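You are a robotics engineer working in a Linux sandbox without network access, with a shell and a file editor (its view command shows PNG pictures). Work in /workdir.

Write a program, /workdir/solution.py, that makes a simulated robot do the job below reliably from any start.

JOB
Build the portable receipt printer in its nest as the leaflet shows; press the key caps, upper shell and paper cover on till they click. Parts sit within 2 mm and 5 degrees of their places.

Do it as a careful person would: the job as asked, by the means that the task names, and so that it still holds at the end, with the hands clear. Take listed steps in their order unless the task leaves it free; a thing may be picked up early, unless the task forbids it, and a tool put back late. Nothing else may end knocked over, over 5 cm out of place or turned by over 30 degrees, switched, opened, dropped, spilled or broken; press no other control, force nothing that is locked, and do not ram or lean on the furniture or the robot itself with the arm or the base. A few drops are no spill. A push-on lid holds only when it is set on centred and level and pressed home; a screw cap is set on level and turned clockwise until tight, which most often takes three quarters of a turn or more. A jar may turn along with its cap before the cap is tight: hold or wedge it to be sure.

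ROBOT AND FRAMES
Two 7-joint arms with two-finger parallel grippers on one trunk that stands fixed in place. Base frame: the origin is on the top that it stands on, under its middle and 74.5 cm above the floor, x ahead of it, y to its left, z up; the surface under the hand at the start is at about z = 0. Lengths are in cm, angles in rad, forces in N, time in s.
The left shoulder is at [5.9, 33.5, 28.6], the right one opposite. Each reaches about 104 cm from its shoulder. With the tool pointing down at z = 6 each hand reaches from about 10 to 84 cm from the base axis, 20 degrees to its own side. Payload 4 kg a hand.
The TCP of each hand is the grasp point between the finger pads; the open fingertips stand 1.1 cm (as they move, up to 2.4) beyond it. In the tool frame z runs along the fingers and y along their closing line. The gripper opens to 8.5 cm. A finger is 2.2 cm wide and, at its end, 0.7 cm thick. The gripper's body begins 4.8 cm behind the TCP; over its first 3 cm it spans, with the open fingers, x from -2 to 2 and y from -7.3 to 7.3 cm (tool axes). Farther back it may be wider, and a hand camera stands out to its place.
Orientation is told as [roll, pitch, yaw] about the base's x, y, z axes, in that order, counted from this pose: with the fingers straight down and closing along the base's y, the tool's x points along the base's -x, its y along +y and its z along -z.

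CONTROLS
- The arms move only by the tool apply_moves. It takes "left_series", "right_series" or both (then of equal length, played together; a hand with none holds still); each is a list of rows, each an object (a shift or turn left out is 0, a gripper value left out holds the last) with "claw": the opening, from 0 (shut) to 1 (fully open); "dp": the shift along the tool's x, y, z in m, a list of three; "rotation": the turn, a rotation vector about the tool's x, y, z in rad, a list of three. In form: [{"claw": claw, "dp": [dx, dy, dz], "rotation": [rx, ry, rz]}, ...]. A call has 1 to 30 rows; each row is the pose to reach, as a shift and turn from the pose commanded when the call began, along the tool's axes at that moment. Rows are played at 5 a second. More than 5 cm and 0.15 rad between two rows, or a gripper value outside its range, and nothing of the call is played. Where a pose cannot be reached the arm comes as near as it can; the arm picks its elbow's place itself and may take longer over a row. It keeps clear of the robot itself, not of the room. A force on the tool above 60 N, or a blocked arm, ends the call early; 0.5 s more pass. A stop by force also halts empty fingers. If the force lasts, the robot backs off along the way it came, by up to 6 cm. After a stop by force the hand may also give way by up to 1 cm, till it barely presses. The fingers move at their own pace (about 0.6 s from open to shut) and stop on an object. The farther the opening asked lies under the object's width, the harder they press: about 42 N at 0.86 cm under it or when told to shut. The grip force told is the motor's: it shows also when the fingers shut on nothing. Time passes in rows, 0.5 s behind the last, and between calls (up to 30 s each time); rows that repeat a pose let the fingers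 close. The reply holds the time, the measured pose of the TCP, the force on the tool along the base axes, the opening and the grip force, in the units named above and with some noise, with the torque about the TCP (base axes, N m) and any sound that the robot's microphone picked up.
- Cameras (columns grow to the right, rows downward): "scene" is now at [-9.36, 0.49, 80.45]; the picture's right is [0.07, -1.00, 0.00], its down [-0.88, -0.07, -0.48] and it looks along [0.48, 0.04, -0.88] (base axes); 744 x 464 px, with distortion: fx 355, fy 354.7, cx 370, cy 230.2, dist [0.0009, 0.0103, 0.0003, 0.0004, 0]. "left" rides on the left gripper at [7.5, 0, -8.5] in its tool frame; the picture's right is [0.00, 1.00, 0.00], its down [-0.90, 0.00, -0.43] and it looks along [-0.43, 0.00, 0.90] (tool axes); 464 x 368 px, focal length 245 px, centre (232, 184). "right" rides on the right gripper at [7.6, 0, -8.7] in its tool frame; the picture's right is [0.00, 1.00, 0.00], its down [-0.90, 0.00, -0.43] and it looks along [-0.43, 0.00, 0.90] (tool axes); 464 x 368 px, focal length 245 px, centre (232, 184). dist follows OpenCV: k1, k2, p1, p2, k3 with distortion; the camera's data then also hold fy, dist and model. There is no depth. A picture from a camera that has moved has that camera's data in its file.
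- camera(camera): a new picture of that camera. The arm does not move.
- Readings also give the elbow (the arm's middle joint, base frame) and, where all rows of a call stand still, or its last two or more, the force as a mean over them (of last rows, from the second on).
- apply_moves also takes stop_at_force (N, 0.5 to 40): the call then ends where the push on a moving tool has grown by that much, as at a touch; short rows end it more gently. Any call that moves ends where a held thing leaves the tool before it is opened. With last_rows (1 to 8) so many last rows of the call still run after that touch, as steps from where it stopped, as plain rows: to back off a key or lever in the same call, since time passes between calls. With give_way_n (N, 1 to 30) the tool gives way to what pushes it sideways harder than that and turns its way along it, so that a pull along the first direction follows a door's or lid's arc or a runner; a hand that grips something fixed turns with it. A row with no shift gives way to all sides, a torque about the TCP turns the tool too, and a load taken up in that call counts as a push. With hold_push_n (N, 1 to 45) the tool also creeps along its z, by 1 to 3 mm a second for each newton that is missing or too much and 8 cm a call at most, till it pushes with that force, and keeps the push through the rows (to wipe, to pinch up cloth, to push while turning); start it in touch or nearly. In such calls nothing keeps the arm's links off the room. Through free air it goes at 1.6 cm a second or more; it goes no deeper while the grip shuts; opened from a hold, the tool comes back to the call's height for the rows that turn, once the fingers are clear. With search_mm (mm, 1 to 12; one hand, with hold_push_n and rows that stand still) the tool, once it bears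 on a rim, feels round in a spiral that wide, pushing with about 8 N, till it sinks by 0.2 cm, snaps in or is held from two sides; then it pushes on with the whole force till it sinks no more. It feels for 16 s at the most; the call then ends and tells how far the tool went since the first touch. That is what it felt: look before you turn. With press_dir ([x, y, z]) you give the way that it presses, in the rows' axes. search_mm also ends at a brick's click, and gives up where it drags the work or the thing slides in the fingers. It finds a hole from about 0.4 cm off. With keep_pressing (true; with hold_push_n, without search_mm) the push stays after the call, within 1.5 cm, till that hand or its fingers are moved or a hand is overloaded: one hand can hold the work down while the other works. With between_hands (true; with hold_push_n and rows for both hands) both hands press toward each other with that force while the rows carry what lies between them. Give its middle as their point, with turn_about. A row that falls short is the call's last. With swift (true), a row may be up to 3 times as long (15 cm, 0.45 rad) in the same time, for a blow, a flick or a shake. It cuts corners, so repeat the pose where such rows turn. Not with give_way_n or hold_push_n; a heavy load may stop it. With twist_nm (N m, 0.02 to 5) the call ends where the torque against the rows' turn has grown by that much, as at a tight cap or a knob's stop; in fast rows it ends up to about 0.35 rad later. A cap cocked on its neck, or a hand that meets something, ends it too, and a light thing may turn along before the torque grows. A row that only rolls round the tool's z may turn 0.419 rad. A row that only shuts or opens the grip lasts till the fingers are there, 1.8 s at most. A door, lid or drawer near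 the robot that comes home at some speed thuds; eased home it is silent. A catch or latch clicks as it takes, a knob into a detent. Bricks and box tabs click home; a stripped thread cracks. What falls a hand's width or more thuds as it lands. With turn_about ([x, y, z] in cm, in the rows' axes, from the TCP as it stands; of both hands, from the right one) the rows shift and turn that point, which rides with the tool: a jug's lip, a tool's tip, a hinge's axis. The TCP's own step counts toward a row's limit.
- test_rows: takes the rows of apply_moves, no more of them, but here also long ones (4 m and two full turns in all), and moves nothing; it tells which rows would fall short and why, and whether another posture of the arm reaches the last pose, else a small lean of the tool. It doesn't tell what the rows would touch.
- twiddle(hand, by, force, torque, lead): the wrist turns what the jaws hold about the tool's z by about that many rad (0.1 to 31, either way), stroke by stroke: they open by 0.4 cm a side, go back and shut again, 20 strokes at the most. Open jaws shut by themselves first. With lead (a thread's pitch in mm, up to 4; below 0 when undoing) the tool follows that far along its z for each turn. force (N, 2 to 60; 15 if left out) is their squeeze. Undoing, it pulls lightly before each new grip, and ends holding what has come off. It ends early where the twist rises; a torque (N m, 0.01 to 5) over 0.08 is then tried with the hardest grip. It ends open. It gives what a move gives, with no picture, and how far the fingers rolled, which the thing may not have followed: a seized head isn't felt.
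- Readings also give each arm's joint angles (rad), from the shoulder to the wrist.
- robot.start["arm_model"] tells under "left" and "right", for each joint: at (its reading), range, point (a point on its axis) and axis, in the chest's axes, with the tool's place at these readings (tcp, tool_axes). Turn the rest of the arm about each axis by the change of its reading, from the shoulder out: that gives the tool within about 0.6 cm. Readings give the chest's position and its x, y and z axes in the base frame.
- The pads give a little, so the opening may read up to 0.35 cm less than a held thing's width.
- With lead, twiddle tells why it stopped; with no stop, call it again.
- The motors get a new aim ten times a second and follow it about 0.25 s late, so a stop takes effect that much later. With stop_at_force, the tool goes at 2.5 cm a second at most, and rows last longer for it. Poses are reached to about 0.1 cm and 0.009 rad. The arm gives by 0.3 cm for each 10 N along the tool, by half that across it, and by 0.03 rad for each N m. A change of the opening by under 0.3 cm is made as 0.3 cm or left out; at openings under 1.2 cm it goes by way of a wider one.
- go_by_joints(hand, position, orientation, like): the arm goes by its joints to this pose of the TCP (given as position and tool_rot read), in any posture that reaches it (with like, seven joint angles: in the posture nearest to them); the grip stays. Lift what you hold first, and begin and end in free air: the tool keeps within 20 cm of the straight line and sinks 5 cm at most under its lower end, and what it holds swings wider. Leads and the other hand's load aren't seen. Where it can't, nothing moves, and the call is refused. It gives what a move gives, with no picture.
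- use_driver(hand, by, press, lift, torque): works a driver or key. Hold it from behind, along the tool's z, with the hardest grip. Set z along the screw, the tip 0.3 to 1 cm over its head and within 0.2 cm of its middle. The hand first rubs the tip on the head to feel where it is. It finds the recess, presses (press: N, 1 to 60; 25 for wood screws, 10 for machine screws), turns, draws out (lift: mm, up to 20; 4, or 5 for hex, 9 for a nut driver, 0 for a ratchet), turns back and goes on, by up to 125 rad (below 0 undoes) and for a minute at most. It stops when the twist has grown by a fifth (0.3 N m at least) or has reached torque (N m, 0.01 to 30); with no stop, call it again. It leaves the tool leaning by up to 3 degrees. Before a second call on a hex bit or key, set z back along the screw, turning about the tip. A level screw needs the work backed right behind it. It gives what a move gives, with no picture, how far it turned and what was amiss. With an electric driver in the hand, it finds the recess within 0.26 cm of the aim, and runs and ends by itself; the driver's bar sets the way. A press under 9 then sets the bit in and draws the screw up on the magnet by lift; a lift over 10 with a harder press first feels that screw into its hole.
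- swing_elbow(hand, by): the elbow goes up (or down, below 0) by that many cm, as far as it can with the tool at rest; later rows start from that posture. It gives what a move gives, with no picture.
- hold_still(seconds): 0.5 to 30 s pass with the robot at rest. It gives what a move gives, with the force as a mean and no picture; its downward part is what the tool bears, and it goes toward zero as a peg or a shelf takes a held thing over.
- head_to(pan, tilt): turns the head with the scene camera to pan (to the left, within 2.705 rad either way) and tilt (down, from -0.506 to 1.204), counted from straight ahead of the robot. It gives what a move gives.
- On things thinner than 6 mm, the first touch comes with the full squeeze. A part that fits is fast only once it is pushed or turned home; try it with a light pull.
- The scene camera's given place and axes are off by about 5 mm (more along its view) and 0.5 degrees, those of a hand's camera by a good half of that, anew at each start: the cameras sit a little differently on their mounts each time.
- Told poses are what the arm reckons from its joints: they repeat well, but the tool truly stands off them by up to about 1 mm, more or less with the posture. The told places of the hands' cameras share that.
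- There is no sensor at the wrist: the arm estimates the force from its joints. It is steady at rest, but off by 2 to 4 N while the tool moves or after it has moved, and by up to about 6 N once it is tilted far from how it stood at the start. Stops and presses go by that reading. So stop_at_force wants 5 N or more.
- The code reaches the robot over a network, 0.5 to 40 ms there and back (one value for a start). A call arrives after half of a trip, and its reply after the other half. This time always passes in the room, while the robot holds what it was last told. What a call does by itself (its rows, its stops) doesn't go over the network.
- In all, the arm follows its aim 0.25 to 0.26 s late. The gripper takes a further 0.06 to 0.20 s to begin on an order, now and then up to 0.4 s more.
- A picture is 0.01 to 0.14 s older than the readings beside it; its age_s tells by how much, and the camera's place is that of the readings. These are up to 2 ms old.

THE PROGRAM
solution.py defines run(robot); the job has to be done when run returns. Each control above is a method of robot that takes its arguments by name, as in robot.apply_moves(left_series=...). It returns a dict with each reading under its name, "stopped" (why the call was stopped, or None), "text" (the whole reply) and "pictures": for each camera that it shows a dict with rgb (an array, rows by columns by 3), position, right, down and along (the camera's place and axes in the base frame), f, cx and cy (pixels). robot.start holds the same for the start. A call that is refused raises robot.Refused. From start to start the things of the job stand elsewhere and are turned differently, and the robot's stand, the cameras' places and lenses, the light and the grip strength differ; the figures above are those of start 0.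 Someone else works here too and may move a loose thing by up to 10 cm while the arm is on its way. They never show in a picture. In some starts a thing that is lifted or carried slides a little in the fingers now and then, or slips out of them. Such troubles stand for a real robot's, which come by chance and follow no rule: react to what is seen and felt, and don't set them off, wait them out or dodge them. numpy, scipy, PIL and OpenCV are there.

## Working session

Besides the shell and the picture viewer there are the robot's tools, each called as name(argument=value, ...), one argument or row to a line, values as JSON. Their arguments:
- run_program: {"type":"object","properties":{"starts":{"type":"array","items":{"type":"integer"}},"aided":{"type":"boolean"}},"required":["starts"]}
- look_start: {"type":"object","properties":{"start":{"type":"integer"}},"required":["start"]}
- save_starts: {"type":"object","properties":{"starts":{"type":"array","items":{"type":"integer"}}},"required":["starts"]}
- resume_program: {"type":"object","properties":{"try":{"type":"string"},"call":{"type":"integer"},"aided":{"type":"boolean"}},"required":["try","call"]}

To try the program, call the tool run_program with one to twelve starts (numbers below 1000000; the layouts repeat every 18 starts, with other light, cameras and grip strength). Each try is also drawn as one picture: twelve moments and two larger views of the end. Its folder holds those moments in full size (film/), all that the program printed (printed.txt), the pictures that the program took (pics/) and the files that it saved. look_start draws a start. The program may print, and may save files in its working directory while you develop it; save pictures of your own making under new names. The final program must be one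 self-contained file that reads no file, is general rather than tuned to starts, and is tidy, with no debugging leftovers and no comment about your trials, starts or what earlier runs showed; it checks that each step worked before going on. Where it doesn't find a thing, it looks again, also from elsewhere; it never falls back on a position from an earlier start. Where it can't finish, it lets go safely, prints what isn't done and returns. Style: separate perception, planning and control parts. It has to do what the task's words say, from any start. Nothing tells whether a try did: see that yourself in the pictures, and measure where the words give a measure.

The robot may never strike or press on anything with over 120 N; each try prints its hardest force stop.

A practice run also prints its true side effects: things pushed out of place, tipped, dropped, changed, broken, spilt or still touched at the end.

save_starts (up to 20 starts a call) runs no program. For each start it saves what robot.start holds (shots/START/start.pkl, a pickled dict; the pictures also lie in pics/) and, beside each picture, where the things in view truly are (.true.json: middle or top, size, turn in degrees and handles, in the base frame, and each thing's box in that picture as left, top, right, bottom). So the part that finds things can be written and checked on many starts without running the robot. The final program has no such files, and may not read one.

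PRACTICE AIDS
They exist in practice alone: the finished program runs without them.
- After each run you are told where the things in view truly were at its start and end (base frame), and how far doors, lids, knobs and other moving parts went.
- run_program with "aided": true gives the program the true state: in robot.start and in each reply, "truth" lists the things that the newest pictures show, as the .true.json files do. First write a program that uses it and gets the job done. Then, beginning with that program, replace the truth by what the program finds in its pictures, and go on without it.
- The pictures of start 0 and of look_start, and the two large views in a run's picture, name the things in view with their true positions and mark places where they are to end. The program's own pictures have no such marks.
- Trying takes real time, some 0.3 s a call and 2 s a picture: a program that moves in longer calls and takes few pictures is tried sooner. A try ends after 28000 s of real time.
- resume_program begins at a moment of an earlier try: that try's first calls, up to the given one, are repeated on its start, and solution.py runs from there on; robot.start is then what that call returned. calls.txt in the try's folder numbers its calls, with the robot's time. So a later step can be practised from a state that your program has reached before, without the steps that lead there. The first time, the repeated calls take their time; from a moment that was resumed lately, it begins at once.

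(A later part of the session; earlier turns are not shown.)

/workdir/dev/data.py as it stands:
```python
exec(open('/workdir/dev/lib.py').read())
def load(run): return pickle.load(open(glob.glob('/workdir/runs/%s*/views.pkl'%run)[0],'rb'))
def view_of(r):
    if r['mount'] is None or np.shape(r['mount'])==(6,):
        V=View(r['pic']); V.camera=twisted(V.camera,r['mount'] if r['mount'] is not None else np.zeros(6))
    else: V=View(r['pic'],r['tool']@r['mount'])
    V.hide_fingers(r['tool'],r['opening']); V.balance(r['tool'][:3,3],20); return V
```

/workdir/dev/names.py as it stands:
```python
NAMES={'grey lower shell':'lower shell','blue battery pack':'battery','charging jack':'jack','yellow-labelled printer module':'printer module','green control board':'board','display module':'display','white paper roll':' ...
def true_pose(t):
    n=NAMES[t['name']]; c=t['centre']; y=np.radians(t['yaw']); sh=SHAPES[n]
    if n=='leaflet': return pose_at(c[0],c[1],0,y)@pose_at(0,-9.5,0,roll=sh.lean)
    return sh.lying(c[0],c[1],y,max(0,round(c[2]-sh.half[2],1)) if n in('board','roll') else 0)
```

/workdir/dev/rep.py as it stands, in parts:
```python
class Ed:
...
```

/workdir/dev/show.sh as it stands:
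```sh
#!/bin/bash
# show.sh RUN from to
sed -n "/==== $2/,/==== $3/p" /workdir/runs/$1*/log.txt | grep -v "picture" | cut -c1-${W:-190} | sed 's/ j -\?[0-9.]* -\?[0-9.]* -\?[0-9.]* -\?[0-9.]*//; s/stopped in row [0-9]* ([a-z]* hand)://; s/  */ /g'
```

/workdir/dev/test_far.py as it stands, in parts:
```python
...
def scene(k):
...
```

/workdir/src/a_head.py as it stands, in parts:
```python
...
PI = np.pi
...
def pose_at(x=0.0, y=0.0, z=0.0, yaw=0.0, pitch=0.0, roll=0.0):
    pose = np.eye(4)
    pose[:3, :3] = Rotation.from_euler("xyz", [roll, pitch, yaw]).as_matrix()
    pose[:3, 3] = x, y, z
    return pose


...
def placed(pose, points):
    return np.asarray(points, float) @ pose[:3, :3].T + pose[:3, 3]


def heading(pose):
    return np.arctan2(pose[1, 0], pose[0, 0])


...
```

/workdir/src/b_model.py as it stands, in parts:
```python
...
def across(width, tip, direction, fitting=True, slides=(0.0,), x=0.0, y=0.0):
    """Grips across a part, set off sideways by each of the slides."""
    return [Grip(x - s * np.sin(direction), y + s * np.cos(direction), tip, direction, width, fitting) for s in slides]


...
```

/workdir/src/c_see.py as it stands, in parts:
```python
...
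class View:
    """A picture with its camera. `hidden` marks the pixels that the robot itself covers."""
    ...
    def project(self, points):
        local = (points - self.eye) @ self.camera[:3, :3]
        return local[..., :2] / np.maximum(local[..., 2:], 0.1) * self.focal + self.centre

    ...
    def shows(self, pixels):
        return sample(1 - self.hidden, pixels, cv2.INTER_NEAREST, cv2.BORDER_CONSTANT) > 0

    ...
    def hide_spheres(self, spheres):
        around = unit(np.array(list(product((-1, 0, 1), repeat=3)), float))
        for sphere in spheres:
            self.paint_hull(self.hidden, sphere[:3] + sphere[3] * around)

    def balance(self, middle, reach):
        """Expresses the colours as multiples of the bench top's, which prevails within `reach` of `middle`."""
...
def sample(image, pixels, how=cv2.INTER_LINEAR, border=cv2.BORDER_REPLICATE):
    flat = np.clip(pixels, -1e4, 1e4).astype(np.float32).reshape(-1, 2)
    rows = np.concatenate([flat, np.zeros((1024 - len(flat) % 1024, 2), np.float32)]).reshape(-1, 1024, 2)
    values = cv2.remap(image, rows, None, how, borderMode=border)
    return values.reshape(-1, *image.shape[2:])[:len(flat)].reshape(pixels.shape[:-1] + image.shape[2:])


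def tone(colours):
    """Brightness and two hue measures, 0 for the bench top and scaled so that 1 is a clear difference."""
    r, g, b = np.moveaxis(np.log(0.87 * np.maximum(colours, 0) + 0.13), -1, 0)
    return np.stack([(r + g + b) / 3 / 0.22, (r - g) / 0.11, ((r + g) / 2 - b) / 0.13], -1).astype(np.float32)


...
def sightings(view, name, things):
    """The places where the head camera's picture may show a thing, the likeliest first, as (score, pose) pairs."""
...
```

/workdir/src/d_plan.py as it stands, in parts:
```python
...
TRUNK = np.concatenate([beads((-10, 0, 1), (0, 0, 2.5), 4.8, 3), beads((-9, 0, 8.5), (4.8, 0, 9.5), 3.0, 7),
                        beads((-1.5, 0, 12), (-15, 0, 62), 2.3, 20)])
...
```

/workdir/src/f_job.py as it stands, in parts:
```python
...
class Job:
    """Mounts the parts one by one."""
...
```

```bash
cd /workdir; W=200 dev/show.sh 018_start152 "upper shell" roll | grep -v "^ best\|next_part\|approach" | head -32; for r in runs/01[6-8]_*; do grep -A6 "^take upper shell" $r/log.txt | grep "stop_=8\|n2  " | cut -c1-90 | head -2 | tr '\n' ' ' | sed 's/  */ /g'; echo; done
```

```text
==== upper shell at call 375
park right 
 [377] 598.0 r n21 [17.63, -62.81, 12.88] yaw 0.83 F [0.5, 0.0, 0.9] o 8.53 
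 [379] 603.9 l n26 [17.95, -14.64, 9.01] yaw 3.01 F [1.0, -0.5, -1.6] o 8.48 
 fit cradle q0.68 n27 [ 0.03 -0.16 0. ] [ 0. -0. 0.1] vs truth [ 0.02 -0.07 -0.05] 0.1 | guess [ 0.18 -0.04 -0.05] -0.0
take upper shell left cost 0.9 grip [0. 3.5 2.05 0. 6.48] open 8.3 tilt 0.00 final True
 [381] 606.4 l n4 [17.98, -14.68, 6.42] yaw 3.01 F [-0.1, -0.6, 1.9] o 8.48 
 [383] 608.3 l n6 stop_=8 [18.0, -14.64, 3.85] yaw 3.01 F [0.3, 0.4, 1.7] o 8.48 
 [384] 609.4 l n2 [18.02, -14.65, 3.94] yaw 3.01 F [1.7, -1.4, 0.8] o 5.59 
 [385] 610.7 l n2 [18.02, -14.65, 3.94] yaw 3.01 F [1.6, -1.0, 0.3] o 8.29 
 TROUBLE in take the fingers did not close on the upper shell as they should
free_hands 
 [386] 612.2 l n5 [18.06, -14.68, 9.01] yaw 3.01 F [1.6, -1.7, -0.6] o 8.29 
park right 
 [388] 613.8 r n4 [8.31, -64.9, 12.9] yaw 0.54 F [0.8, -0.4, -0.7] o 8.53 
 [390] 616.9 l n13 [16.97, -14.59, 9.02] yaw 1.44 F [1.0, -0.6, -0.9] o 8.29 
take upper shell left cost 1.4 grip [0. 4.64 2.2 1.57 4.66] open 6.5 tilt 0.00 final True
 [392] 619.8 l n3 [16.8, -15.95, 6.86] yaw 1.49 F [0.6, 0.4, 1.8] o 6.48 
 [394] 621.5 l n5 stop_=8 [16.78, -15.99, 4.36] yaw 1.49 F [1.2, -0.1, 0.8] o 6.48 
 [395] 623.4 l n2 [16.81, -16.14, 4.77] yaw 1.50 F [0.8, -0.9, 5.7] o 3.75 
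 [396] 625.1 l n2 [16.81, -16.13, 4.81] yaw 1.50 F [0.9, -0.7, -1.9] o 6.45 
 TROUBLE in take the fingers did not close on the upper shell as they should
free_hands 
 [397] 626.7 l n5 [16.87, -15.99, 8.64] yaw 1.50 F [0.7, -2.1, -0.1] o 6.45 
park right 
 [399] 628.1 r n4 [-1.18, -64.18, 12.95] yaw 0.24 F [-0.3, 1.0, 0.4] o 8.53 
 [401] 631.2 l n13 [17.88, -16.01, 8.94] yaw 3.06 F [-0.7, -2.0, -0.3] o 8.53 
 fit cradle q0.74 n27 [ 0.04 -0.18 0. ] [ 0. -0. 0.1] vs truth [-0. -0.08 -0.04] 0.1 | guess [ 0.18 -0.04 -0.05] -0.0
take upper shell left cost 0.9 grip [0. 3.5 2.05 0. 6.48] open 8.3 tilt 0.00 final True
 [403] 634.0 l n4 [17.98, -16.07, 6.35] yaw 3.06 F [-0.4, -0.1, 2.6] o 8.53 
 [405] 635.7 l n5 stop_=8 [17.95, -16.02, 3.87] yaw 3.06 F [0.4, -0.4, 1.2] o 8.53 
 [406] 637.5 l n2 [17.93, -16.04, 3.91] yaw 3.06 F [1.0, -0.4, 0.6] o 6.48 
 [199] 345.8 l n5 stop_=8 [41.64, -13.35, 3.92] yaw 3.14 F [-0.7, 0.2, -0.1] o 8.5 j 1.0 [200] 347.4 l n2 [41.63, -13.35, 3.95] yaw 3.14 F [-1.3, 0.2, 0.2] o 6.51 j 1.0 0.9 0.2 
 [218] 365.7 r n5 stop_=8 [43.44, -2.43, 3.82] yaw -3.03 F [0.1, -0.8, 0.8] o 8.51 j 1.0 [219] 367.5 r n2 [43.45, -2.43, 3.87] yaw -3.03 F [-0.4, -0.2, 0.5] o 6.5 j 1.0 0.8 0.5 
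 [211] 342.9 r n6 stop_=8 [40.41, -14.27, 3.87] yaw 3.05 F [1.6, 2.4, -0.5] o 8.5 j 0.5 0 [212] 344.6 r n2 [40.39, -14.27, 3.88] yaw 3.05 F [1.2, 2.3, 0.3] o 6.51 j 0.5 0.6 0.0 


 [207] 327.4 r n6 stop_=8 [43.41, -13.21, 3.83] yaw 2.92 F [0.1, -0.2, 0.7] o 8.53 j 0.6 [208] 329.2 r n2 [43.37, -13.22, 3.87] yaw 2.92 F [0.3, 0.1, 0.5] o 6.48 j 0.6 0.7 0.2 

 [245] 406.9 l n5 stop_=8 [30.16, -17.09, 3.9] yaw 0.07 F [-0.5, 0.6, 0.7] o 8.51 j 0.8 1 [246] 408.7 l n2 [30.15, -17.08, 3.92] yaw 0.07 F [-0.5, 1.0, 0.8] o 6.47 j 0.8 1.0 -0. 
 [258] 441.6 l n5 stop_=8 [41.5, -12.64, 4.0] yaw 3.00 F [0.3, -0.5, 0.3] o 8.51 j 1.1 0. [259] 443.6 l n2 [41.62, -12.78, 4.48] yaw 3.00 F [-0.3, -0.1, 0.7] o 5.57 j 1.1 0.9 0. 
 [383] 608.3 l n6 stop_=8 [18.0, -14.64, 3.85] yaw 3.01 F [0.3, 0.4, 1.7] o 8.48 j 1.3 0. [384] 609.4 l n2 [18.02, -14.65, 3.94] yaw 3.01 F [1.7, -1.4, 0.8] o 5.59 j 1.3 0.8 0.0 

 [191] 317.8 l n5 stop_=8 [34.38, -3.14, 3.84] yaw -0.03 F [-0.1, 0.8, 1.5] o 8.53 j 0.4 [192] 319.7 l n2 [34.39, -3.13, 3.92] yaw -0.03 F [-1.1, 0.0, 2.0] o 6.47 j 0.4 0.9 -0. 


 [224] 350.4 r n6 stop_=8 [11.77, -9.5, 3.9] yaw -3.09 F [0.1, -0.4, 0.0] o 8.52 j 1.4 0. [225] 352.0 r n2 [11.78, -9.51, 3.92] yaw -3.09 F [-0.2, -0.9, 0.8] o 6.53 j 1.4 0.5 0. 
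```

```bash
cd /workdir; W=220 dev/show.sh 018_start148 "display" "upper shell" | head -40
```

```text
==== display at call 229
next_part display
approach display 
 [231] 377.7 l n13 [44.35, -2.8, 8.97] yaw 3.14 F [-1.3, -0.3, -0.1] o 8.48 
 best display q0.82 n20 [44.44 -2.94 0. ] vs truth [ 0.04 -0.04 0.02] 0.2
 best display q0.82 n20 [44.44 -2.94 0.01] vs truth [ 0.04 -0.04 0.03] 0.2
take display left cost 2.4 grip [0. 0. 0.6 0. 3.4] open 5.2 tilt 0.00 final True
 [233] 380.5 l n4 [44.38, -2.93, 5.38] yaw 3.14 F [-1.2, 0.2, -1.3] o 5.21 
 best display q0.76 n20 [44.4 -2.89 0.01] vs truth [-0. 0.01 0.03] 0.3
 [235] 382.1 l n5 stop_=8 [44.44, -2.91, 2.84] yaw -3.13 F [-0.2, 0.1, -0.6] o 5.21 
 [236] 383.4 l n2 [44.44, -2.9, 2.83] yaw -3.13 F [-0.3, 0.3, -0.4] o 3.39 
 [237] 384.9 l n5 [44.51, -2.95, 9.53] yaw -3.13 F [0.3, -0.4, -1.9] o 3.39 
insert display left cost 2.4 grip [0. 0. 0.6 0. 3.4] open 5.2 tilt 0.00 final True
 [239] 386.4 l n5 [30.9, 1.05, 9.44] yaw 3.14 F [-0.3, 0.2, -0.9] o 3.39 
 fit display q0.63 n15 [-0. 0.05 -0.05] [-0.4 -0. -0.2] vs truth [0.06 0.05 0.09] -0.3 | guess [0. 0.05 0.14] -0.1
 fit nest q0.64 n236 [0.01 0.03 0.03] [ 0. 0.2 -0.1] | guess 
 fit board q0.68 n52 [ 0.01 -0. 0. ] [-0. 0. 0.1] vs truth [ 0.1 0.07 -0.02] 0.2 | guess [ 0.1 0.08 -0.02] 0.0
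 [241] 388.9 l n5 [30.94, 0.99, 6.97] yaw 3.14 F [-1.1, 0.0, -0.3] o 3.39 
 [242] 390.9 l n9 stop_=6 [30.93, 0.94, 6.25] yaw 3.14 F [-0.7, 0.4, 0.8] o 3.39 FORCE 
 [243] 407.9 l n2 hold_=8 searc=3 [30.72, 1.23, 6.25] yaw 3.13 F [-2.9, -6.7, 8.1] o 3.39 the left tool went since the first touch: [-0.2, 0.29, 0.02]
 lowered False [-0.18 -0.26 -0.22] [-0.9 0.3 0.9]
 [244] 409.2 l n4 [30.69, 1.74, 8.97] yaw -3.14 F [-0.7, -0.4, -0.4] o 3.39 
 [246] 410.1 l n2 [30.83, 0.97, 9.45] yaw -3.14 F [-0.8, -0.7, -1.4] o 3.39 
 fit display q0.61 n14 [ 0. 0.03 -0.07] [-0.7 0. 0. ] vs truth [0.06 0.06 0.08] 0.2 | guess [0.02 0.06 0.15] 0.2
 fit nest q0.63 n230 [-0.06 -0.1 0.05] [ 0.1 -0. -0. ] | guess 
 fit board q0.71 n52 [-0.05 -0.05 0. ] [ 0. -0. -0.] vs truth [ 0.05 -0.01 -0.02] 0.1 | guess [ 0.09 -0.06 -0.02] 0.2
 [248] 412.5 l n5 [30.77, 1.02, 6.98] yaw -3.14 F [0.1, 0.3, -0.4] o 3.39 
 [249] 414.6 l n9 stop_=6 [30.76, 1.09, 6.24] yaw -3.14 F [0.1, -0.7, 0.0] o 3.39 FORCE 
 [250] 431.5 l n2 hold_=8 searc=3 [30.96, 1.18, 6.23] yaw -3.12 F [-8.6, -1.5, 5.6] o 3.39 the left tool went since the first touch: [0.19, 0.08, -0.01]
 lowered True [ 0.21 -0.09 -0.19] [ 0. 0.3 -1.1]
 [251] 434.0 l n5 [31.33, 1.38, 8.89] yaw -3.13 F [-1.1, -0.7, -1.0] o 8.51 
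 fit nest q0.57 n344 [0.01 0.09 0.01] [ 0. -0.1 0. ] | guess 
 fit display q0.82 n18 [-0.09 0.14 0.06] [-0.3 -0. 0.4] vs truth [ 0.07 0.07 -0.01] 0.6 | guess [-0.07 -0.02 -0.07] 0.2
 confirmed display True [-0.09 0.14 0. ] [0. 0. 0.4]
==== upper shell at call 252
```

```bash
cd /workdir; for p in "lower shell" jack battery "printer module" board "red cap" "green cap" display "upper shell" roll cover; do echo -n "$p: "; cat runs/01[6-8]_*/log.txt | awk -v p="$p" '/^====/{on=(index($0,"==== " p " at")==1)} on && /lowered/{s=$0; sub(/.*lowered /,"",s); gsub(/[\[\]]/," ",s); split(s,a," "); printf "%s%s ", (a[1]=="True"?"":"F"), a[4]}'; echo; done; W=230 dev/show.sh 018_start152 "green cap" display | grep -v "^ best\|next_part" | head -50
```

```text
lower shell: -0. -0.02 -0.01 -0.02 -0.02 0.02 0.01 0.01 -0.03 -0.02 -0.19 -0.02 
jack: 0.04 0.09 0.09 0.05 -0.02 0.01 0.07 0.09 F-0.72 F-0.76 F-0.77 F-0.76 F-0.84 F-0.81 F-0.75 F-0.8 F-0.76 F-0.76 F-0.84 F-0.69 F-0.71 F-0.63 F-0.6 F-0.56 F-0.55 F-0.6 F-0.58 F-0.59 F-0.58 F-0.59 F-0.52 F-0.55 0.08 
battery: -0.01 -0. -0.04 0.02 -0.03 -0.03 0.01 -0.04 -0.01 
printer module: 0.01 F-0.37 F-0.4 F-0.39 0.03 -0.02 0.02 0.01 -0. -0.01 -0.01 -0.03 
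board: -0.07 -0.05 -0.06 -0.06 -0.06 -0.06 -0.08 -0.04 -0.11 
red cap: 0.07 0.04 0.06 0.03 0.3 0.1 0.17 -0.05 0.13 
green cap: 0.1 0.08 -0.1 0.05 0.01 0.11 0.04 -0.03 0.04 
display: 0.03 0.07 0.02 0.02 0.01 F-0.22 -0.19 -0.09 -0.02 -0.03 
upper shell: -0.18 -0.12 -0.16 F-0.58 -0.12 -0.17 -0.18 -0.16 -0.11 -0.17 
roll: 0.03 -0.02 -0.03 -0.05 -0.04 -0.05 0.05 -0.02 
cover: F-0.55 F-0.55 0.03 F-0.53 F-0.5 F-0.51 F-0.54 F-0.54 F-0.56 F-0.6 F-0.56 -0.13 -0.07 -0.13 0.03 -0.02 -0.04 -0.03 
==== green cap at call 180
approach green cap 
park right 
 [182] 328.9 r n21 [17.42, -62.75, 13.34] yaw 2.43 F [0.3, -0.2, -0.4] o 8.53 
park right 
 [184] 332.1 r n2 [17.63, -62.78, 12.94] yaw 2.43 F [-1.1, 0.7, -1.0] o 8.53 
park right 
 [186] 335.1 r n2 [17.63, -62.79, 12.96] yaw 2.43 F [-1.1, 0.6, -1.0] o 8.53 
park right 
 [188] 339.1 r n2 [17.63, -62.79, 12.96] yaw 2.43 F [-1.1, 0.7, -0.8] o 8.53 
park right 
 [190] 342.5 r n2 [17.63, -62.79, 12.96] yaw 2.43 F [-1.1, 0.7, -0.9] o 8.53 
 [191] test left hand would fall short: row 20, 21 (row 20: the arm would meet the robot's body; short by 0.7 cm and 0.0 rad; no clear posture reaches the last pose from here; it does with the tool turned by [-0.
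park right 
 [193] 346.3 r n2 [17.62, -62.87, 12.95] yaw 2.43 F [-0.6, 1.1, -1.5] o 8.53 
 [194] test left hand would fall short: row 23, 24 (row 23: the arm would meet the other arm; short by 3.1 cm and 0.0 rad; no clear posture reaches the last pose from here; it does with the tool turned by [-0.262
 [195] test left hand would fall short: row 24, 25 (row 24: the arm would meet the other arm; short by 3.1 cm and 0.0 rad; no clear posture reaches the last pose from here; it does with the tool turned by [-0.262
 [196] test left hand would fall short: row 24, 25 (row 24: the arm would meet the other arm; short by 2.9 cm and 0.0 rad; no clear posture reaches the last pose from here; it does with the tool turned by [-0.262
park right 
 [198] 349.6 r n2 [17.62, -62.87, 12.96] yaw 2.43 F [-0.6, 0.9, -1.5] o 8.53 
 [199] test left hand would fall short: row 14, 16, 17 (row 14: the arm would meet the robot's body; short by 2.4 cm and 0.0 rad; no clear posture reaches the last pose from here; it does with the tool turned by 
 [200] test left hand would fall short: row 20, 21 (row 20: the arm would meet the other arm; short by 3.0 cm and 0.0 rad; no clear posture reaches the last pose from here; it does with the tool turned by [0.0, -
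 [201] test left hand would fall short: row 24, 26, 27 (row 24: the arm would meet the robot's body; short by 2.7 cm and 0.0 rad; no clear posture reaches the last pose from here; it does with the tool turned by 
 [202] test left hand would fall short: row 18, 19, 20, 26, 27 (row 18: the arm would meet the robot's body; short by 1.5 cm and 0.0 rad; no clear posture reaches the last pose from here; it does with the tool tu
 [203] test left hand would fall short: row 25, 26 (row 25: the arm would meet the other arm; short by 6.2 cm and 0.07 rad; no clear posture reaches the last pose from here; it does with the tool turned by [0.0, 
 TROUBLE in approach no hand can get at the green cap
free_hands 
approach green cap 
park right 
 [205] 352.4 r n2 [17.63, -62.82, 13.0] yaw 2.43 F [-0.1, -0.8, 0.1] o 8.53 
park right 
 [207] 356.0 r n2 [17.63, -62.82, 13.0] yaw 2.43 F [-0.2, -0.9, 0.1] o 8.53 
park right 
 [209] 358.9 r n2 [17.63, -62.83, 12.99] yaw 2.43 F [-0.1, 0.2, -0.3] o 8.53 
park right 
 [211] 362.7 r n2 [17.63, -62.82, 13.0] yaw 2.43 F [-0.1, 0.2, -0.2] o 8.53 
park right 
 [213] 366.4 r n2 [17.63, -62.82, 13.0] yaw 2.43 F [-0.1, 0.2, -0.2] o 8.53 
 [214] test left hand would fall short: row 20, 21 (row 20: the arm would meet the robot's body; short by 0.7 cm and 0.0 rad; no clear posture reaches the last pose from here; it does with the tool turned by [-0.
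park right 
 [216] 370.1 r n2 [17.64, -62.83, 13.0] yaw 2.44 F [0.1, 0.4, -1.8] o 8.53 
 [217] test left hand would fall short: row 23, 24 (row 23: the arm would meet the other arm; short by 3.1 cm and 0.0 rad; no clear posture reaches the last pose from here; it does with the tool turned by [-0.262
 [218] test left hand would fall short: row 21, 22, 23 (row 21: the arm would meet the other arm; short by 0.3 cm and 0.017 rad; no clear posture reaches the last pose from here; it does with the tool turned by [
 [219] test left hand would fall short: row 19, 24, 25, 26 (row 19: the arm would meet the robot's body; short by 0.8 cm and 0.035 rad; no clear posture reaches the last pose from here; it does with the tool turn
park right 
 [221] 373.4 r n2 [17.64, -62.83, 12.99] yaw 2.44 F [0.0, 0.4, -2.0] o 8.53 
 [222] test left hand would fall short: row 14, 16, 17 (row 14: the arm would meet the robot's body; short by 2.4 cm and 0.0 rad; no clear posture reaches the last pose from here; it does with the tool turned by 
 [223] test left hand would fall short: row 20, 21 (row 20: the arm would meet the other arm; short by 3.2 cm and 0.0 rad; no clear posture reaches the last pose from here; it does with the tool turned by [0.0, -
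 [224] test left hand would fall short: row 24, 26, 27 (row 24: the arm would meet the robot's body; short by 2.7 cm and 0.0 rad; no clear posture reaches the last pose from here; it does with the tool turned by 
 [225] test left hand would fall short: row 27, 28 (row 27: the arm would meet the other arm; short by 2.9 cm and 0.0 rad; no clear posture reaches the last pose from here; it does with the tool turned by [0.0, -
```

```bash
cd /workdir; W=200 dev/show.sh 018_start152 "green cap" display | grep -v "^ best\|next_part\|test left\|park right\| r n2 " | tail -32; python3 - <<'E'
import json,glob
exec(open('dev/names.py').read())
for k in range(18):
    f=glob.glob('shots/%d/pics/000_scene.true.json'%k) or glob.glob('shots/%d/*scene.true.json'%k)
    if not f: print(k,'none'); continue
    t=json.load(open(f[0])); t=t if isinstance(t,list) else t.get('things',t)
    print(k,' '.join('%s(%.0f,%.0f)'%(NAMES.get(x['name'],x['name'])[:5],*(x.get('centre') or x.get('top'))[:2]) for x in t if NAMES.get(x['name']) and NAMES.get(x['name']) not in ('cradle',)))
E
```

```text
approach green cap 
 TROUBLE in approach no hand can get at the green cap
free_hands 
approach green cap 
 TROUBLE in approach no hand can get at the green cap
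free_hands 
approach green cap 
 TROUBLE in approach no hand can get at the green cap
free_hands 
approach green cap 
 [324] 514.6 l n30 [24.21, -3.11, 20.07] yaw -1.85 F [2.7, -0.5, 1.1] o 8.53 
 [325] 517.3 l n11 [3.18, -21.23, 9.02] yaw -1.96 F [1.0, 0.1, 0.9] o 8.53 
 [330] 525.5 l n3 [2.95, -21.83, 9.07] yaw -1.96 F [0.8, -0.4, 0.1] o 8.53 
 fit cover q0.57 n24 [-0.01 0.02 -0.01] [-0. 0. 0.8] vs truth [ 0.01 0.16 -0.03] -0.7 | guess [ 0.03 0.16 -0.02] -1.5
take green cap left cost 3.4 grip [0. 0. 0.45 0. 1.3 ] open 3.1 tilt 0.00 final True
 [332] 531.5 l n5 [2.92, -21.81, 5.35] yaw -1.97 F [0.3, -0.1, 1.9] o 3.08 
 [334] 533.3 l n6 stop_=8 [3.01, -21.85, 2.87] yaw -1.97 F [0.4, -0.7, 1.6] o 3.08 
 [335] 534.6 l n2 [3.01, -21.85, 2.87] yaw -1.97 F [0.3, -0.7, 1.6] o 1.27 
 [336] 536.1 l n5 [2.92, -21.85, 9.55] yaw -1.97 F [-0.4, -0.8, -1.6] o 1.27 
insert green cap left cost 3.4 grip [0. 0. 0.45 0. 1.3 ] open 3.1 tilt 0.00 final True
 [340] 539.2 l n8 [25.37, -1.12, 9.48] yaw -1.57 F [-0.2, -0.5, -0.1] o 1.27 
 fit green cap q0.60 n6 [ 0. -0.08 0.03] [-0.3 0. -0. ] vs truth [-0.03 -0.04 -0.07] 0.0 tilt 2 | guess [-0.03 0.04 -0.1 ] 0.0 tilt 2
 fit nest q0.68 n300 [ 0.06 -0.02 0. ] [-0.1 -0. -0. ] | guess 
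 fit board q0.83 n96 [0.02 0.01 0.01] [0. 0. 0.1] vs truth [-0.02 -0.04 -0.01] 0.0 | guess [-0.01 -0.06 -0.02] -0.0
 [342] 541.6 l n5 [25.37, -1.05, 7.35] yaw -1.57 F [0.2, 0.4, 1.8] o 1.27 
 [343] 543.9 l n9 stop_=6 [25.38, -1.13, 6.45] yaw -1.57 F [0.9, 0.0, 1.3] o 1.27 FORCE heard: snap
 lowered True [-0.03 0. 0.04] [0. 0. 0.2]
 [344] 546.0 l n5 [25.34, -1.1, 9.5] yaw -1.57 F [1.6, -0.4, -1.1] o 8.48 
 fit nest q0.68 n320 [-0.02 -0.01 0.01] [-0.2 -0.1 -0. ] | guess 
 fit green cap q0.77 n18 [0.01 0.03 0.06] [-0. -0. 0.] vs truth [-0. 0.07 0.07] 0.0 | guess [-0.02 0.03 0.01] 0.0
 confirmed green cap True [ 0.03 -0.01 0. ] [0. 0. 0.]
==== display at call 345
0 lower(31,16) batte(11,24) jack(14,1) print(52,28) board(46,15) displ(28,-30) roll(18,-21) green(11,-27) red c(32,-6) upper(38,-13) cover(25,-10) leafl(62,-0) black(66,-49)
1 lower(26,29) batte(26,48) jack(19,8) print(53,38) board(43,21) displ(44,11) roll(30,-25) green(19,17) red c(24,-12) upper(40,-3) cover(20,0) leafl(63,10) black(66,-39) yello(66,63)
2 lower(44,36) batte(12,19) jack(16,12) print(28,34) board(34,12) displ(20,0) roll(40,-30) green(40,-6) red c(61,-28) upper(37,-14) cover(6,-21) leafl(63,2) black(66,-49)
3 lower(23,10) batte(16,26) jack(22,34) print(42,33) board(38,10) displ(39,-8) roll(18,-37) green(0,-13) red c(17,-9) upper(27,-17) cover(43,-33) leafl(57,3) black(61,-54) yello(61,48)
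4 lower(26,20) batte(36,40) jack(15,32) print(43,24) board(41,13) displ(44,-3) roll(14,-22) green(19,-5) red c(23,-25) upper(38,-12) cover(47,-35) leafl(63,3) black(66,-49)
5 lower(32,14) batte(15,-8) jack(11,1) print(-7,-12) board(-0,19) displ(15,35) roll(9,63) green(-1,31) red c(4,60) upper(35,44) cover(25,62)
6 lower(23,16) batte(35,23) jack(16,28) print(44,33) board(40,12) displ(28,-14) roll(24,-22) green(34,-32) red c(38,-27) upper(40,-12) cover(49,-32) leafl(62,1) board(40,12) black(66,-49)
7 lower(34,20) batte(52,20) jack(36,-1) print(46,31) board(42,7) displ(10,3) roll(5,8) green(14,-13) red c(30,-1) upper(-13,-7) cover(16,-5) leafl(42,-16) yello(84,19)
8 lower(22,22) batte(36,29) jack(31,35) print(7,22) board(36,10) displ(49,-24) roll(30,-33) green(3,-22) red c(29,-6) upper(22,-15) cover(1,-14) leafl(52,1) yello(56,53)
9 lower(28,25) batte(22,44) jack(16,19) print(26,36) board(45,30) displ(26,-19) roll(15,5) green(24,-9) red c(25,2) upper(39,-4) cover(46,-20) leafl(61,12) yello(66,63)
10 lower(13,3) batte(4,21) jack(32,18) print(38,36) board(45,16) displ(29,-32) roll(33,-13) green(44,-18) red c(44,-37) upper(18,-17) cover(45,5) leafl(63,-1) board(45,16)
11 lower(24,32) batte(12,18) jack(47,6) print(38,32) board(46,19) displ(52,-14) roll(29,26) green(25,-24) red c(15,-1) upper(31,-3) cover(43,-27) leafl(63,11)
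12 lower(29,33) batte(13,9) jack(54,33) print(42,26) board(42,10) displ(32,9) roll(49,6) green(15,2) red c(43,-10) upper(30,-15) cover(44,-28) leafl(63,-1) yello(66,53)
13 lower(29,20) batte(10,18) jack(47,4) print(54,35) board(46,22) displ(48,-27) roll(38,-35) green(41,8) red c(14,-7) upper(31,-11) cover(12,1) board(46,22) leafl(61,2)
14 lower(24,16) batte(33,40) jack(26,24) print(46,28) board(44,10) displ(40,-22) roll(35,1) green(25,-15) red c(47,0) upper(40,-10) cover(19,-30) leafl(62,-2) yello(66,53)
15 lower(21,14) batte(35,16) jack(22,25) print(37,26) board(48,15) displ(48,7) roll(18,2) green(22,-29) red c(15,-17) upper(42,-10) cover(47,-23) leafl(64,8) yello(66,53)
16 lower(18,5) batte(39,3) jack(26,14) print(13,22) board(39,15) displ(16,-14) roll(18,-11) green(42,-35) red c(28,-17) upper(41,-23) cover(26,-25) leafl(62,-10) yello(66,43)
17 lower(27,25) batte(24,41) jack(46,11) print(13,3) board(44,25) displ(41,-34) roll(27,-30) green(26,-21) red c(44,5) upper(23,-7) cover(44,-21) board(44,25) leafl(63,6)
```

```bash
cd /workdir; cat dev/test_plan.py; cat dev/names.py; ls dev shots | head -100 | tr '\n' ' '
```

```text
exec(open('/workdir/dev/data.py').read())
def layout(k):
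    th={}
    for j in (k+36,k):
        for cam in ('left','right','scene'):
            try: T=json.load(open('/workdir/shots/%d/pics/000_%s.true.json'%(j,cam)))
            except FileNotFoundError: continue
            th.update({NAMES[t['name']]:true_pose(t) for t in (T['things'] if isinstance(T,dict) else T)})
    S=pickle.load(open('/workdir/shots/%d/start.pkl'%k,'rb'))
    if 'nest' not in th:
        V=View(S['pictures']['scene']); V.balance(np.array([25.,0,0]),45); th['nest']=sightings(V,'nest',{})[0][1]
    th['nest'][2,3]=0
    return S,th
if __name__=='__main__':
  for k in map(int,sys.argv[1:]):
    S,th=layout(k); P=Planner(S,th); out=[]
    hull=cv2.convexHull(np.array([p[:2,3] for p in th.values()]+[(6,33),(6,-33)],np.float32))
    bare=lambda p,r: cv2.pointPolygonTest(hull,p[:2].tolist(),False)>0
    for n in STEPS:
        if n in th:
            d=sorted(P.direct(n,th[n]),key=first)
            if not d or d[0].cost>6:
                s=P.staged(n,bare,True)
                out.append('%s %s direct %s staged %s'%(n,th[n][:2,3].round(0),'%.1f %s'%(d[0].cost,d[0].side[0]) if d else '-','%.1f %s tilt %.2f'%(s[0].cost,s[0].side[0],np.arccos(-s[0].pick[2,2]+1e-9)) if s else 'NONE'))
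        else: out.append(n+' unseen')
        st=SHAPES[n].seat; th[n]=th[st.host]@st.pose
    print(k,' | '.join(out),flush=True)
NAMES={'grey lower shell':'lower shell','blue battery pack':'battery','charging jack':'jack','yellow-labelled printer module':'printer module','green control board':'board','display module':'display','white paper roll':'roll','green key cap':'green cap','red key cap':'red cap','orange upper shell':'upper shell','smoked paper cover':'cover','leaflet':'leaflet','roll cradle':'cradle','black parts bin':'black bin','yellow parts bin':'yellow bin','board rest':'board rest','nest':'nest'}
def true_pose(t):
    n=NAMES[t['name']]; c=t['centre']; y=np.radians(t['yaw']); sh=SHAPES[n]
    if n=='leaflet': return pose_at(c[0],c[1],0,y)@pose_at(0,-9.5,0,roll=sh.lean)
    return sh.lying(c[0],c[1],y,max(0,round(c[2]-sh.half[2],1)) if n in('board','roll') else 0)
dev: ba.py bal.py base.py bundle.pkl bundle.py cal17.pkl cfg.py cmp.py crops.py data.py flat.py kin0.py lib.py mk.sh mot0.py names.py p_track.py picfile.py pics.py rect.py rep.py sheet.py show.sh stats_spot.py sum.sh tail.py test_far.py test_far.sh test_near.py test_near.sh test_plan.py tomo.py track.py truthviews.py why.py zoom.py  shots: 0 1 10 11 12 13 14 15 16 17 2 3 36 37 38 39 4 40 41 42 43 44 45 46 47 48 49 5 50 51 52 53 59 6 61 7 8 9 
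```

```bash
cd /workdir; (python3 dev/test_plan.py 0 1 2 3 4 5 6 7 8 > /tmp/tp1.txt &  python3 dev/test_plan.py 9 10 11 12 13 14 15 16 17 > /tmp/tp2.txt; wait); cat /tmp/tp1.txt /tmp/tp2.txt; grep -h "test .* hand would" runs/018_start152/log.txt | head -3; grep -n "fall short" runs/*/calls.txt | head -2; cat dev/data.py | head -30
```

```text
0 battery [11. 24.] direct 6.4 r staged 5.1 r tilt 0.25 | green cap [ 11. -27.] direct - staged 4.7 l tilt 0.25
1 
2 
3 red cap [17. -9.] direct - staged 4.0 r tilt nan | roll [ 18. -37.] direct - staged 5.5 r tilt 0.50
4 jack [15. 32.] direct - staged 6.4 r tilt 0.25
5 jack [11.  1.] direct - staged 5.8 l tilt 0.25 | printer module [ -7. -12.] direct - staged NONE | red cap [ 4. 60.] direct - staged 3.8 l tilt nan | green cap [-1. 31.] direct - staged 7.6 r tilt 0.25 | display [15. 35.] direct - staged 6.0 r tilt 0.25 | upper shell [35. 44.] direct - staged NONE | roll [ 9. 63.] direct - staged NONE | cover [25. 62.] direct - staged NONE
6 display [ 28. -14.] direct - staged 3.5 l tilt nan
7 display [10.  3.] direct - staged 5.5 l tilt 0.25
8 printer module [ 7. 22.] direct - staged 4.9 r tilt 0.25 | display [ 49. -24.] direct - staged 5.6 r tilt 0.25
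9 battery [22. 44.] direct - staged 5.0 l tilt 0.25 | printer module [26. 36.] direct - staged 2.9 r tilt 0.25
10 
11 
12 display [32.  9.] direct - staged 5.9 l tilt 0.50
13 
14 battery [33. 40.] direct - staged NONE | roll [35.  1.] direct - staged NONE
15 
16 display [ 16. -14.] direct - staged 5.5 l tilt nan
17 battery [24. 41.] direct - staged 4.8 r tilt 0.25 | printer module [13.  3.] direct - staged 3.5 l tilt nan
  [191] test left hand would fall short: row 20, 21 (row 20: the arm would meet the robot's body; short by 0.7 cm and 0.0 rad; no clear posture reaches the last pose from here; it does with the tool turned by [-0.
  [194] test left hand would fall short: row 23, 24 (row 23: the arm would meet the other arm; short by 3.1 cm and 0.0 rad; no clear posture reaches the last pose from here; it does with the tool turned by [-0.262
  [195] test left hand would fall short: row 24, 25 (row 24: the arm would meet the other arm; short by 3.1 cm and 0.0 rad; no clear posture reaches the last pose from here; it does with the tool turned by [-0.262
exec(open('/workdir/dev/lib.py').read())
def load(run): return pickle.load(open(glob.glob('/workdir/runs/%s*/views.pkl'%run)[0],'rb'))
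def view_of(r):
    if r['mount'] is None or np.shape(r['mount'])==(6,):
        V=View(r['pic']); V.camera=twisted(V.camera,r['mount'] if r['mount'] is not None else np.zeros(6))
    else: V=View(r['pic'],r['tool']@r['mount'])
    V.hide_fingers(r['tool'],r['opening']); V.balance(r['tool'][:3,3],20); return V/workdir/dev/test_plan.py:24: RuntimeWarning: invalid value encountered in arccos
  out.append('%s %s direct %s staged %s'%(n,th[n][:2,3].round(0),'%.1f %s'%(d[0].cost,d[0].side[0]) if d else '-','%.1f %s tilt %.2f'%(s[0].cost,s[0].side[0],np.arccos(-s[0].pick[2,2]+1e-9)) if s else 'NONE'))
/workdir/dev/test_plan.py:24: RuntimeWarning: invalid value encountered in arccos
  out.append('%s %s direct %s staged %s'%(n,th[n][:2,3].round(0),'%.1f %s'%(d[0].cost,d[0].side[0]) if d else '-','%.1f %s tilt %.2f'%(s[0].cost,s[0].side[0],np.arccos(-s[0].pick[2,2]+1e-9)) if s else 'NONE'))
```

look_start(
  start=5,
)

```text
clock: 0.0
left_position: [42.35, 46.16, 34.41]
left_tool_rot: [0.0, 0.001, 0.0]
left_wrist_force: [0.0, 0.0, 0.0]
left_moment: [0.0, 0.0, 0.0]
left_opening: 8.53
left_gripper_force: 0.1
left_joint angles: [0.22, 0.202, 0.717, 1.555, -0.133, 1.436, -2.637]
left_elbow: [14.81, 31.7, 69.72]
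right_position: [37.38, 4.27, 29.31]
right_tool_rot: [0.0, 0.0, -0.002]
right_wrist_force: [0.0, 0.0, 0.0]
right_moment: [0.0, 0.0, 0.0]
right_opening: 8.53
right_gripper_force: 0.1
right_joint angles: [0.913, 0.438, 0.07, 1.337, -0.031, 1.367, 2.299]
right_elbow: [17.39, -19.21, 66.71]
chest position: [-0.01, -0.01, 28.59]
chest axes: [[1.0, -0.0002, 0.0], [0.0002, 1.0, 0.0], [0.0, 0.0, 1.0]]
head pan, tilt: [0.412, 1.148]
pictures: runs/019_start5/pics/000_scene.png, runs/019_start5/pics/000_right.png, runs/019_start5/pics/000_left.png
```

look_start(
  start=7,
)

```text
clock: 0.0
left_position: [52.39, 34.62, 26.82]
left_tool_rot: [0.002, 0.002, 0.002]
left_wrist_force: [0.0, 0.0, 0.0]
left_moment: [0.0, 0.0, 0.0]
left_opening: 8.52
left_gripper_force: 0.1
left_joint angles: [-0.705, 0.71, -1.253, 1.45, 0.674, 1.461, 2.595]
left_elbow: [25.89, 51.2, 60.9]
right_position: [45.29, -8.1, 30.04]
right_tool_rot: [0.0, 0.0, -0.002]
right_wrist_force: [0.0, 0.0, 0.0]
right_moment: [0.0, 0.0, 0.0]
right_opening: 8.52
right_gripper_force: 0.0
right_joint angles: [0.319, 0.414, -0.372, 1.388, 0.15, 1.368, 2.447]
right_elbow: [22.01, -28.31, 67.2]
chest position: [-0.0, 0.0, 28.57]
chest axes: [[1.0, -0.0002, 0.0], [0.0002, 1.0, 0.0], [0.0, 0.0, 1.0]]
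head pan, tilt: [-0.089, 1.201]
pictures: runs/020_start7/pics/000_scene.png, runs/020_start7/pics/000_right.png, runs/020_start7/pics/000_left.png
```

View /workdir/runs/019_start5/pics/000_scene.png

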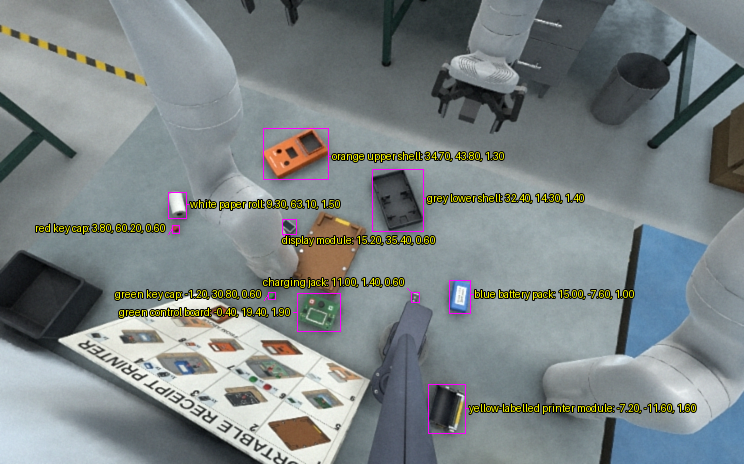

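View /workdir/runs/020_start7/pics/000_scene.png

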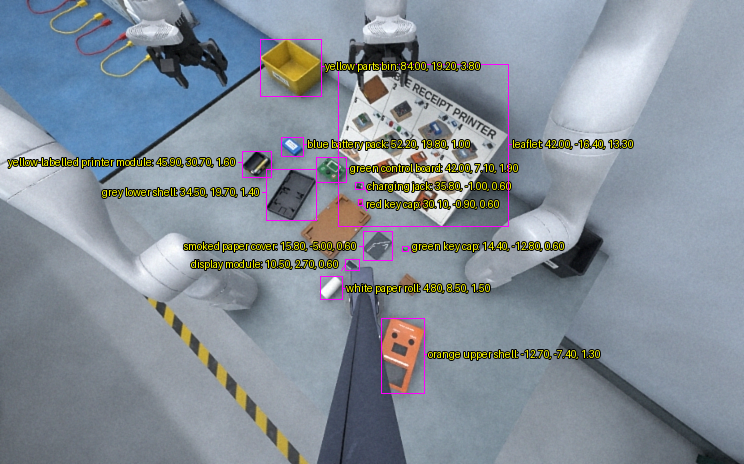

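```bash
cd /workdir; cp -r src /tmp/src_018; cat dev/rep.py; cat dev/test_far.py | head -40; cat > /tmp/e1.py <<'E'
exec(open('/workdir/dev/rep.py').read())
e=Ed('b_model.py')
e('grips=across(6.48, 2.05, 0, y=3.5) + across(4.66, 2.2, PI / 2, y=4.64)','grips=across(6.48, 1.88, 0, y=3.5) + across(4.66, 2.05, PI / 2, y=4.64)')
e=Ed('c_see.py')
e('''def leaflet_pose(view, nest):
    """The leaflet leans on the wall behind the nest. It is hardly brighter than the wall, so only its edges count."""
''','''def facing(views, nest):
    """The nest's pose, turned round if the pictures show its yellow label at the other end."""
    strips = np.array([[[(x, y + dy, 0.82) for dy in (-0.3, 0, 0.3)] for x in (-1.2, 0, 1.2)] for y in (-8.19, 8.19, -5, 5)])
    votes = 0.0
    for view in views:
        pixels = view.project(placed(nest, strips))
        yellow = np.median(tone(sample(view.balanced, pixels))[..., 2].max(2), axis=1)
        votes += (np.clip(yellow[:2] - yellow[2:].max() - 1.2, -1, 2) * view.shows(pixels[:2]).all((1, 2))) @ [1, -1]
    return nest if votes >= 0 else nest @ pose_at(yaw=PI)


def leaflet_pose(view, nest):
    """The leaflet leans on the wall behind the nest. It is hardly brighter than the wall, so only its edges count."""
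''')
E
python3 /tmp/e1.py; cat > /tmp/t_face.py <<'E'
exec(open('/workdir/dev/test_plan.py').read().split("if __name__")[0])
for k in list(range(18))+list(range(36,54))+[59,61]:
    S=pickle.load(open('/workdir/shots/%d/start.pkl'%k,'rb'))
    class R: start=S; Refused=Exception
    J=Job(R); V=View(S['pictures']['scene']); V.hide_spheres(TRUNK)
    for arm in J.arms.values(): V.hide_spheres(np.concatenate([arm.spheres,arm.limb.column]))
    V.balance(np.array([25.,0,0]),45); f=sightings(V,'nest',{}); nest=f[0][1]
    strips = np.array([[[(x, y + dy, 0.82) for dy in (-0.3, 0, 0.3)] for x in (-1.2, 0, 1.2)] for y in (-8.19, 8.19, -5, 5)])
    px=V.project(placed(nest,strips)); y=np.median(tone(sample(V.balanced,px))[...,2].max(2),axis=1)
    print(k,'%.2f'%f[0][0],nest[:2,3].round(1),round(np.degrees(heading(nest))),y.round(1),V.shows(px[:2]).all((1,2)),round(np.degrees(heading(facing([V],nest)))),flush=True)
E
python3 /tmp/t_face.py
```

```text
class Ed:
    def __init__(s,p): s.p='/workdir/src/'+p; s.s=open(s.p).read()
    def __call__(s,a,b):
        assert s.s.count(a)==1,(s.s.count(a),a)
        s.s=s.s.replace(a,b); open(s.p,'w').write(s.s); return s
    def between(s,a,b,new):
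        i=s.s.index(a); j=s.s.index(b,i) if b else len(s.s); s.s=s.s[:i]+new+s.s[j:]; open(s.p,'w').write(s.s); return s
exec(open('/workdir/dev/lib.py').read())
def scene(k):
    s=pickle.load(open('shots/%d/start.pkl'%k,'rb')); T=json.load(open('shots/%d/pics/000_scene.true.json'%k)); T=T['things'] if isinstance(T,dict) else T
    th={NAMES[t['name']]:true_pose(t) for t in T}
    V=View(s['pictures']['scene'])
    for side in SIDES:
        limb=Limb(s,side); r,p,y=s[side+'_tool_rot']; tool=pose_at(*s[side+'_position'],y,p,r)@FINGERS_DOWN
        V.hide_spheres(np.concatenate([limb.spheres(tool,hand_spheres(8.5),np.array(s[side+'_elbow'])),limb.column]))
    V.hide_spheres(TRUNK[:-3]); V.balance(np.array([25.,0,0]),45)
    return V,th
if __name__=='__main__' and len(sys.argv)>1:
  out=[]
  for k in map(int,sys.argv[1:]):
    V,th=scene(k); things={}; t0=time.time()
    for n in SEARCH_ORDER:
        f=sightings(V,n,things); sh=SHAPES[n]
        if f and (n in STEPS+('nest','leaflet') or f[0][0]>0.25):
            things[n]=f[0][1]
            if n in TALL: V.hidden|=V.outlines([(sh,things[n])])
        out.append((k,n,th.get(n),f))
    print(k,'%.0fs'%(time.time()-t0),end='; ',flush=True)
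  pickle.dump(out,open('/tmp/far%d.pkl'%(int(sys.argv[1])%2),'wb'))
0 0.60 [30.9  2. ] -90 [6.3 4.3 3.9 4.4] [ True  True] -90
1 0.61 [31.5 12. ] -90 [6.6 4.6 4.  4.5] [ True  True] -90
2 0.62 [31.5  1.5] -90 [6.9 4.6 4.2 4.7] [ True  True] -90
3 0.55 [26.3 -3.7] -89 [5.8 4.2 3.9 4.5] [ True  True] -89
4 0.63 [31.9  1.4] -90 [7.1 4.5 4.2 4.6] [ True  True] -90
5 0.53 [13.5 23.7] 90 [6.2 3.8 3.8 3.7] [ True  True] 90
6 0.52 [32.5  1.2] -90 [6.2 4.4 4.2 4.6] [ True  True] -90
7 0.54 [23.1  6.8] -135 [4.8 3.9 3.3 3.9] [ True  True] -135
8 0.60 [20.7  1.1] -90 [6.2 4.4 3.7 4.4] [ True  True] -90
9 0.60 [31.  10.2] -90 [7.  4.7 4.5 4.7] [ True  True] -90
10 0.59 [32.1  0.9] -91 [6.4 4.4 4.1 4.8] [ True  True] -91
11 0.58 [31.6 10.2] -90 [6.7 4.5 4.1 4.5] [ True  True] -90
12 0.54 [31.9  1.2] -90 [5.1 3.9 3.9 4.5] [ True  True] -90
13 0.60 [32.9  0.8] -90 [5.  4.5 3.9 4.4] [ True  True] -90
14 0.51 [31.1  1.7] -90 [6.2 3.8 4.  0.7] [ True  True] -90
15 0.58 [31.4  1.6] -90 [6.6 4.5 4.3 4.7] [ True  True] -90
16 0.51 [32.8 -8.3] -90 [6.6 4.3 4.3 4.7] [ True  True] -90
17 0.59 [31.8  5.7] -89 [6.5 4.6 4.1 4.5] [ True  True] -89
36 0.54 [31.9  1.1] -90 [6.2 4.4 4.2 4.6] [ True  True] -90
37 0.57 [32.5 12. ] -91 [6.5 4.5 4.2 4.6] [ True  True] -91
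38 0.56 [32.6  0.8] -90 [5.8 4.5 4.  4.5] [ True  True] -90
39 0.53 [26.5 -4.2] -90 [5.5 4.2 4.  4.3] [ True  True] -90
40 0.53 [32.5  0.1] -90 [6.1 4.4 4.1 4.6] [ True  True] -90
41 0.60 [12.5 24.4] 90 [5.4 3.5 3.7 3.5] [ True  True] 90
42 0.51 [32.1  1.6] -90 [6.  4.2 4.1 4.6] [ True  True] -90
43 0.64 [24.2  6.6] -135 [6.1 4.2 3.9 4.3] [ True  True] -135
44 0.63 [22.3  0.6] -90 [6.9 4.6 3.9 4.5] [ True  True] -90
45 0.55 [32.9 10.4] -90 [6.2 4.5 4.2 4.6] [ True  True] -90
46 0.56 [32.3  0.7] -90 [6.4 4.6 4.2 4.6] [ True  True] -90
47 0.57 [31.1 11.1] -89 [6.9 4.6 4.2 4.6] [ True  True] -89
48 0.63 [31.3  0.7] -90 [6.6 4.6 4.1 4.5] [ True  True] -90
49 0.50 [32.5  0.7] -90 [6.3 4.6 4.2 4.7] [ True  True] -90
50 0.46 [32.4  1.6] -90 [5.9 3.5 4.  0.8] [ True  True] -90
51 0.64 [30.8  0.8] -90 [7.  4.6 4.1 4.6] [ True  True] -90
52 0.49 [32.9 -9.1] -90 [6.7 4.5 4.2 4.8] [ True  True] -90
53 0.57 [31.3  7.1] -89 [6.7 4.4 4.  4.5] [ True  True] -89
59 0.60 [13.7 24.5] 90 [6.5 3.8 3.7 3.6] [ True  True] 90
61 0.54 [22.7  6. ] -135 [5.1 4.  3.5 4. ] [ True  True] -135
```

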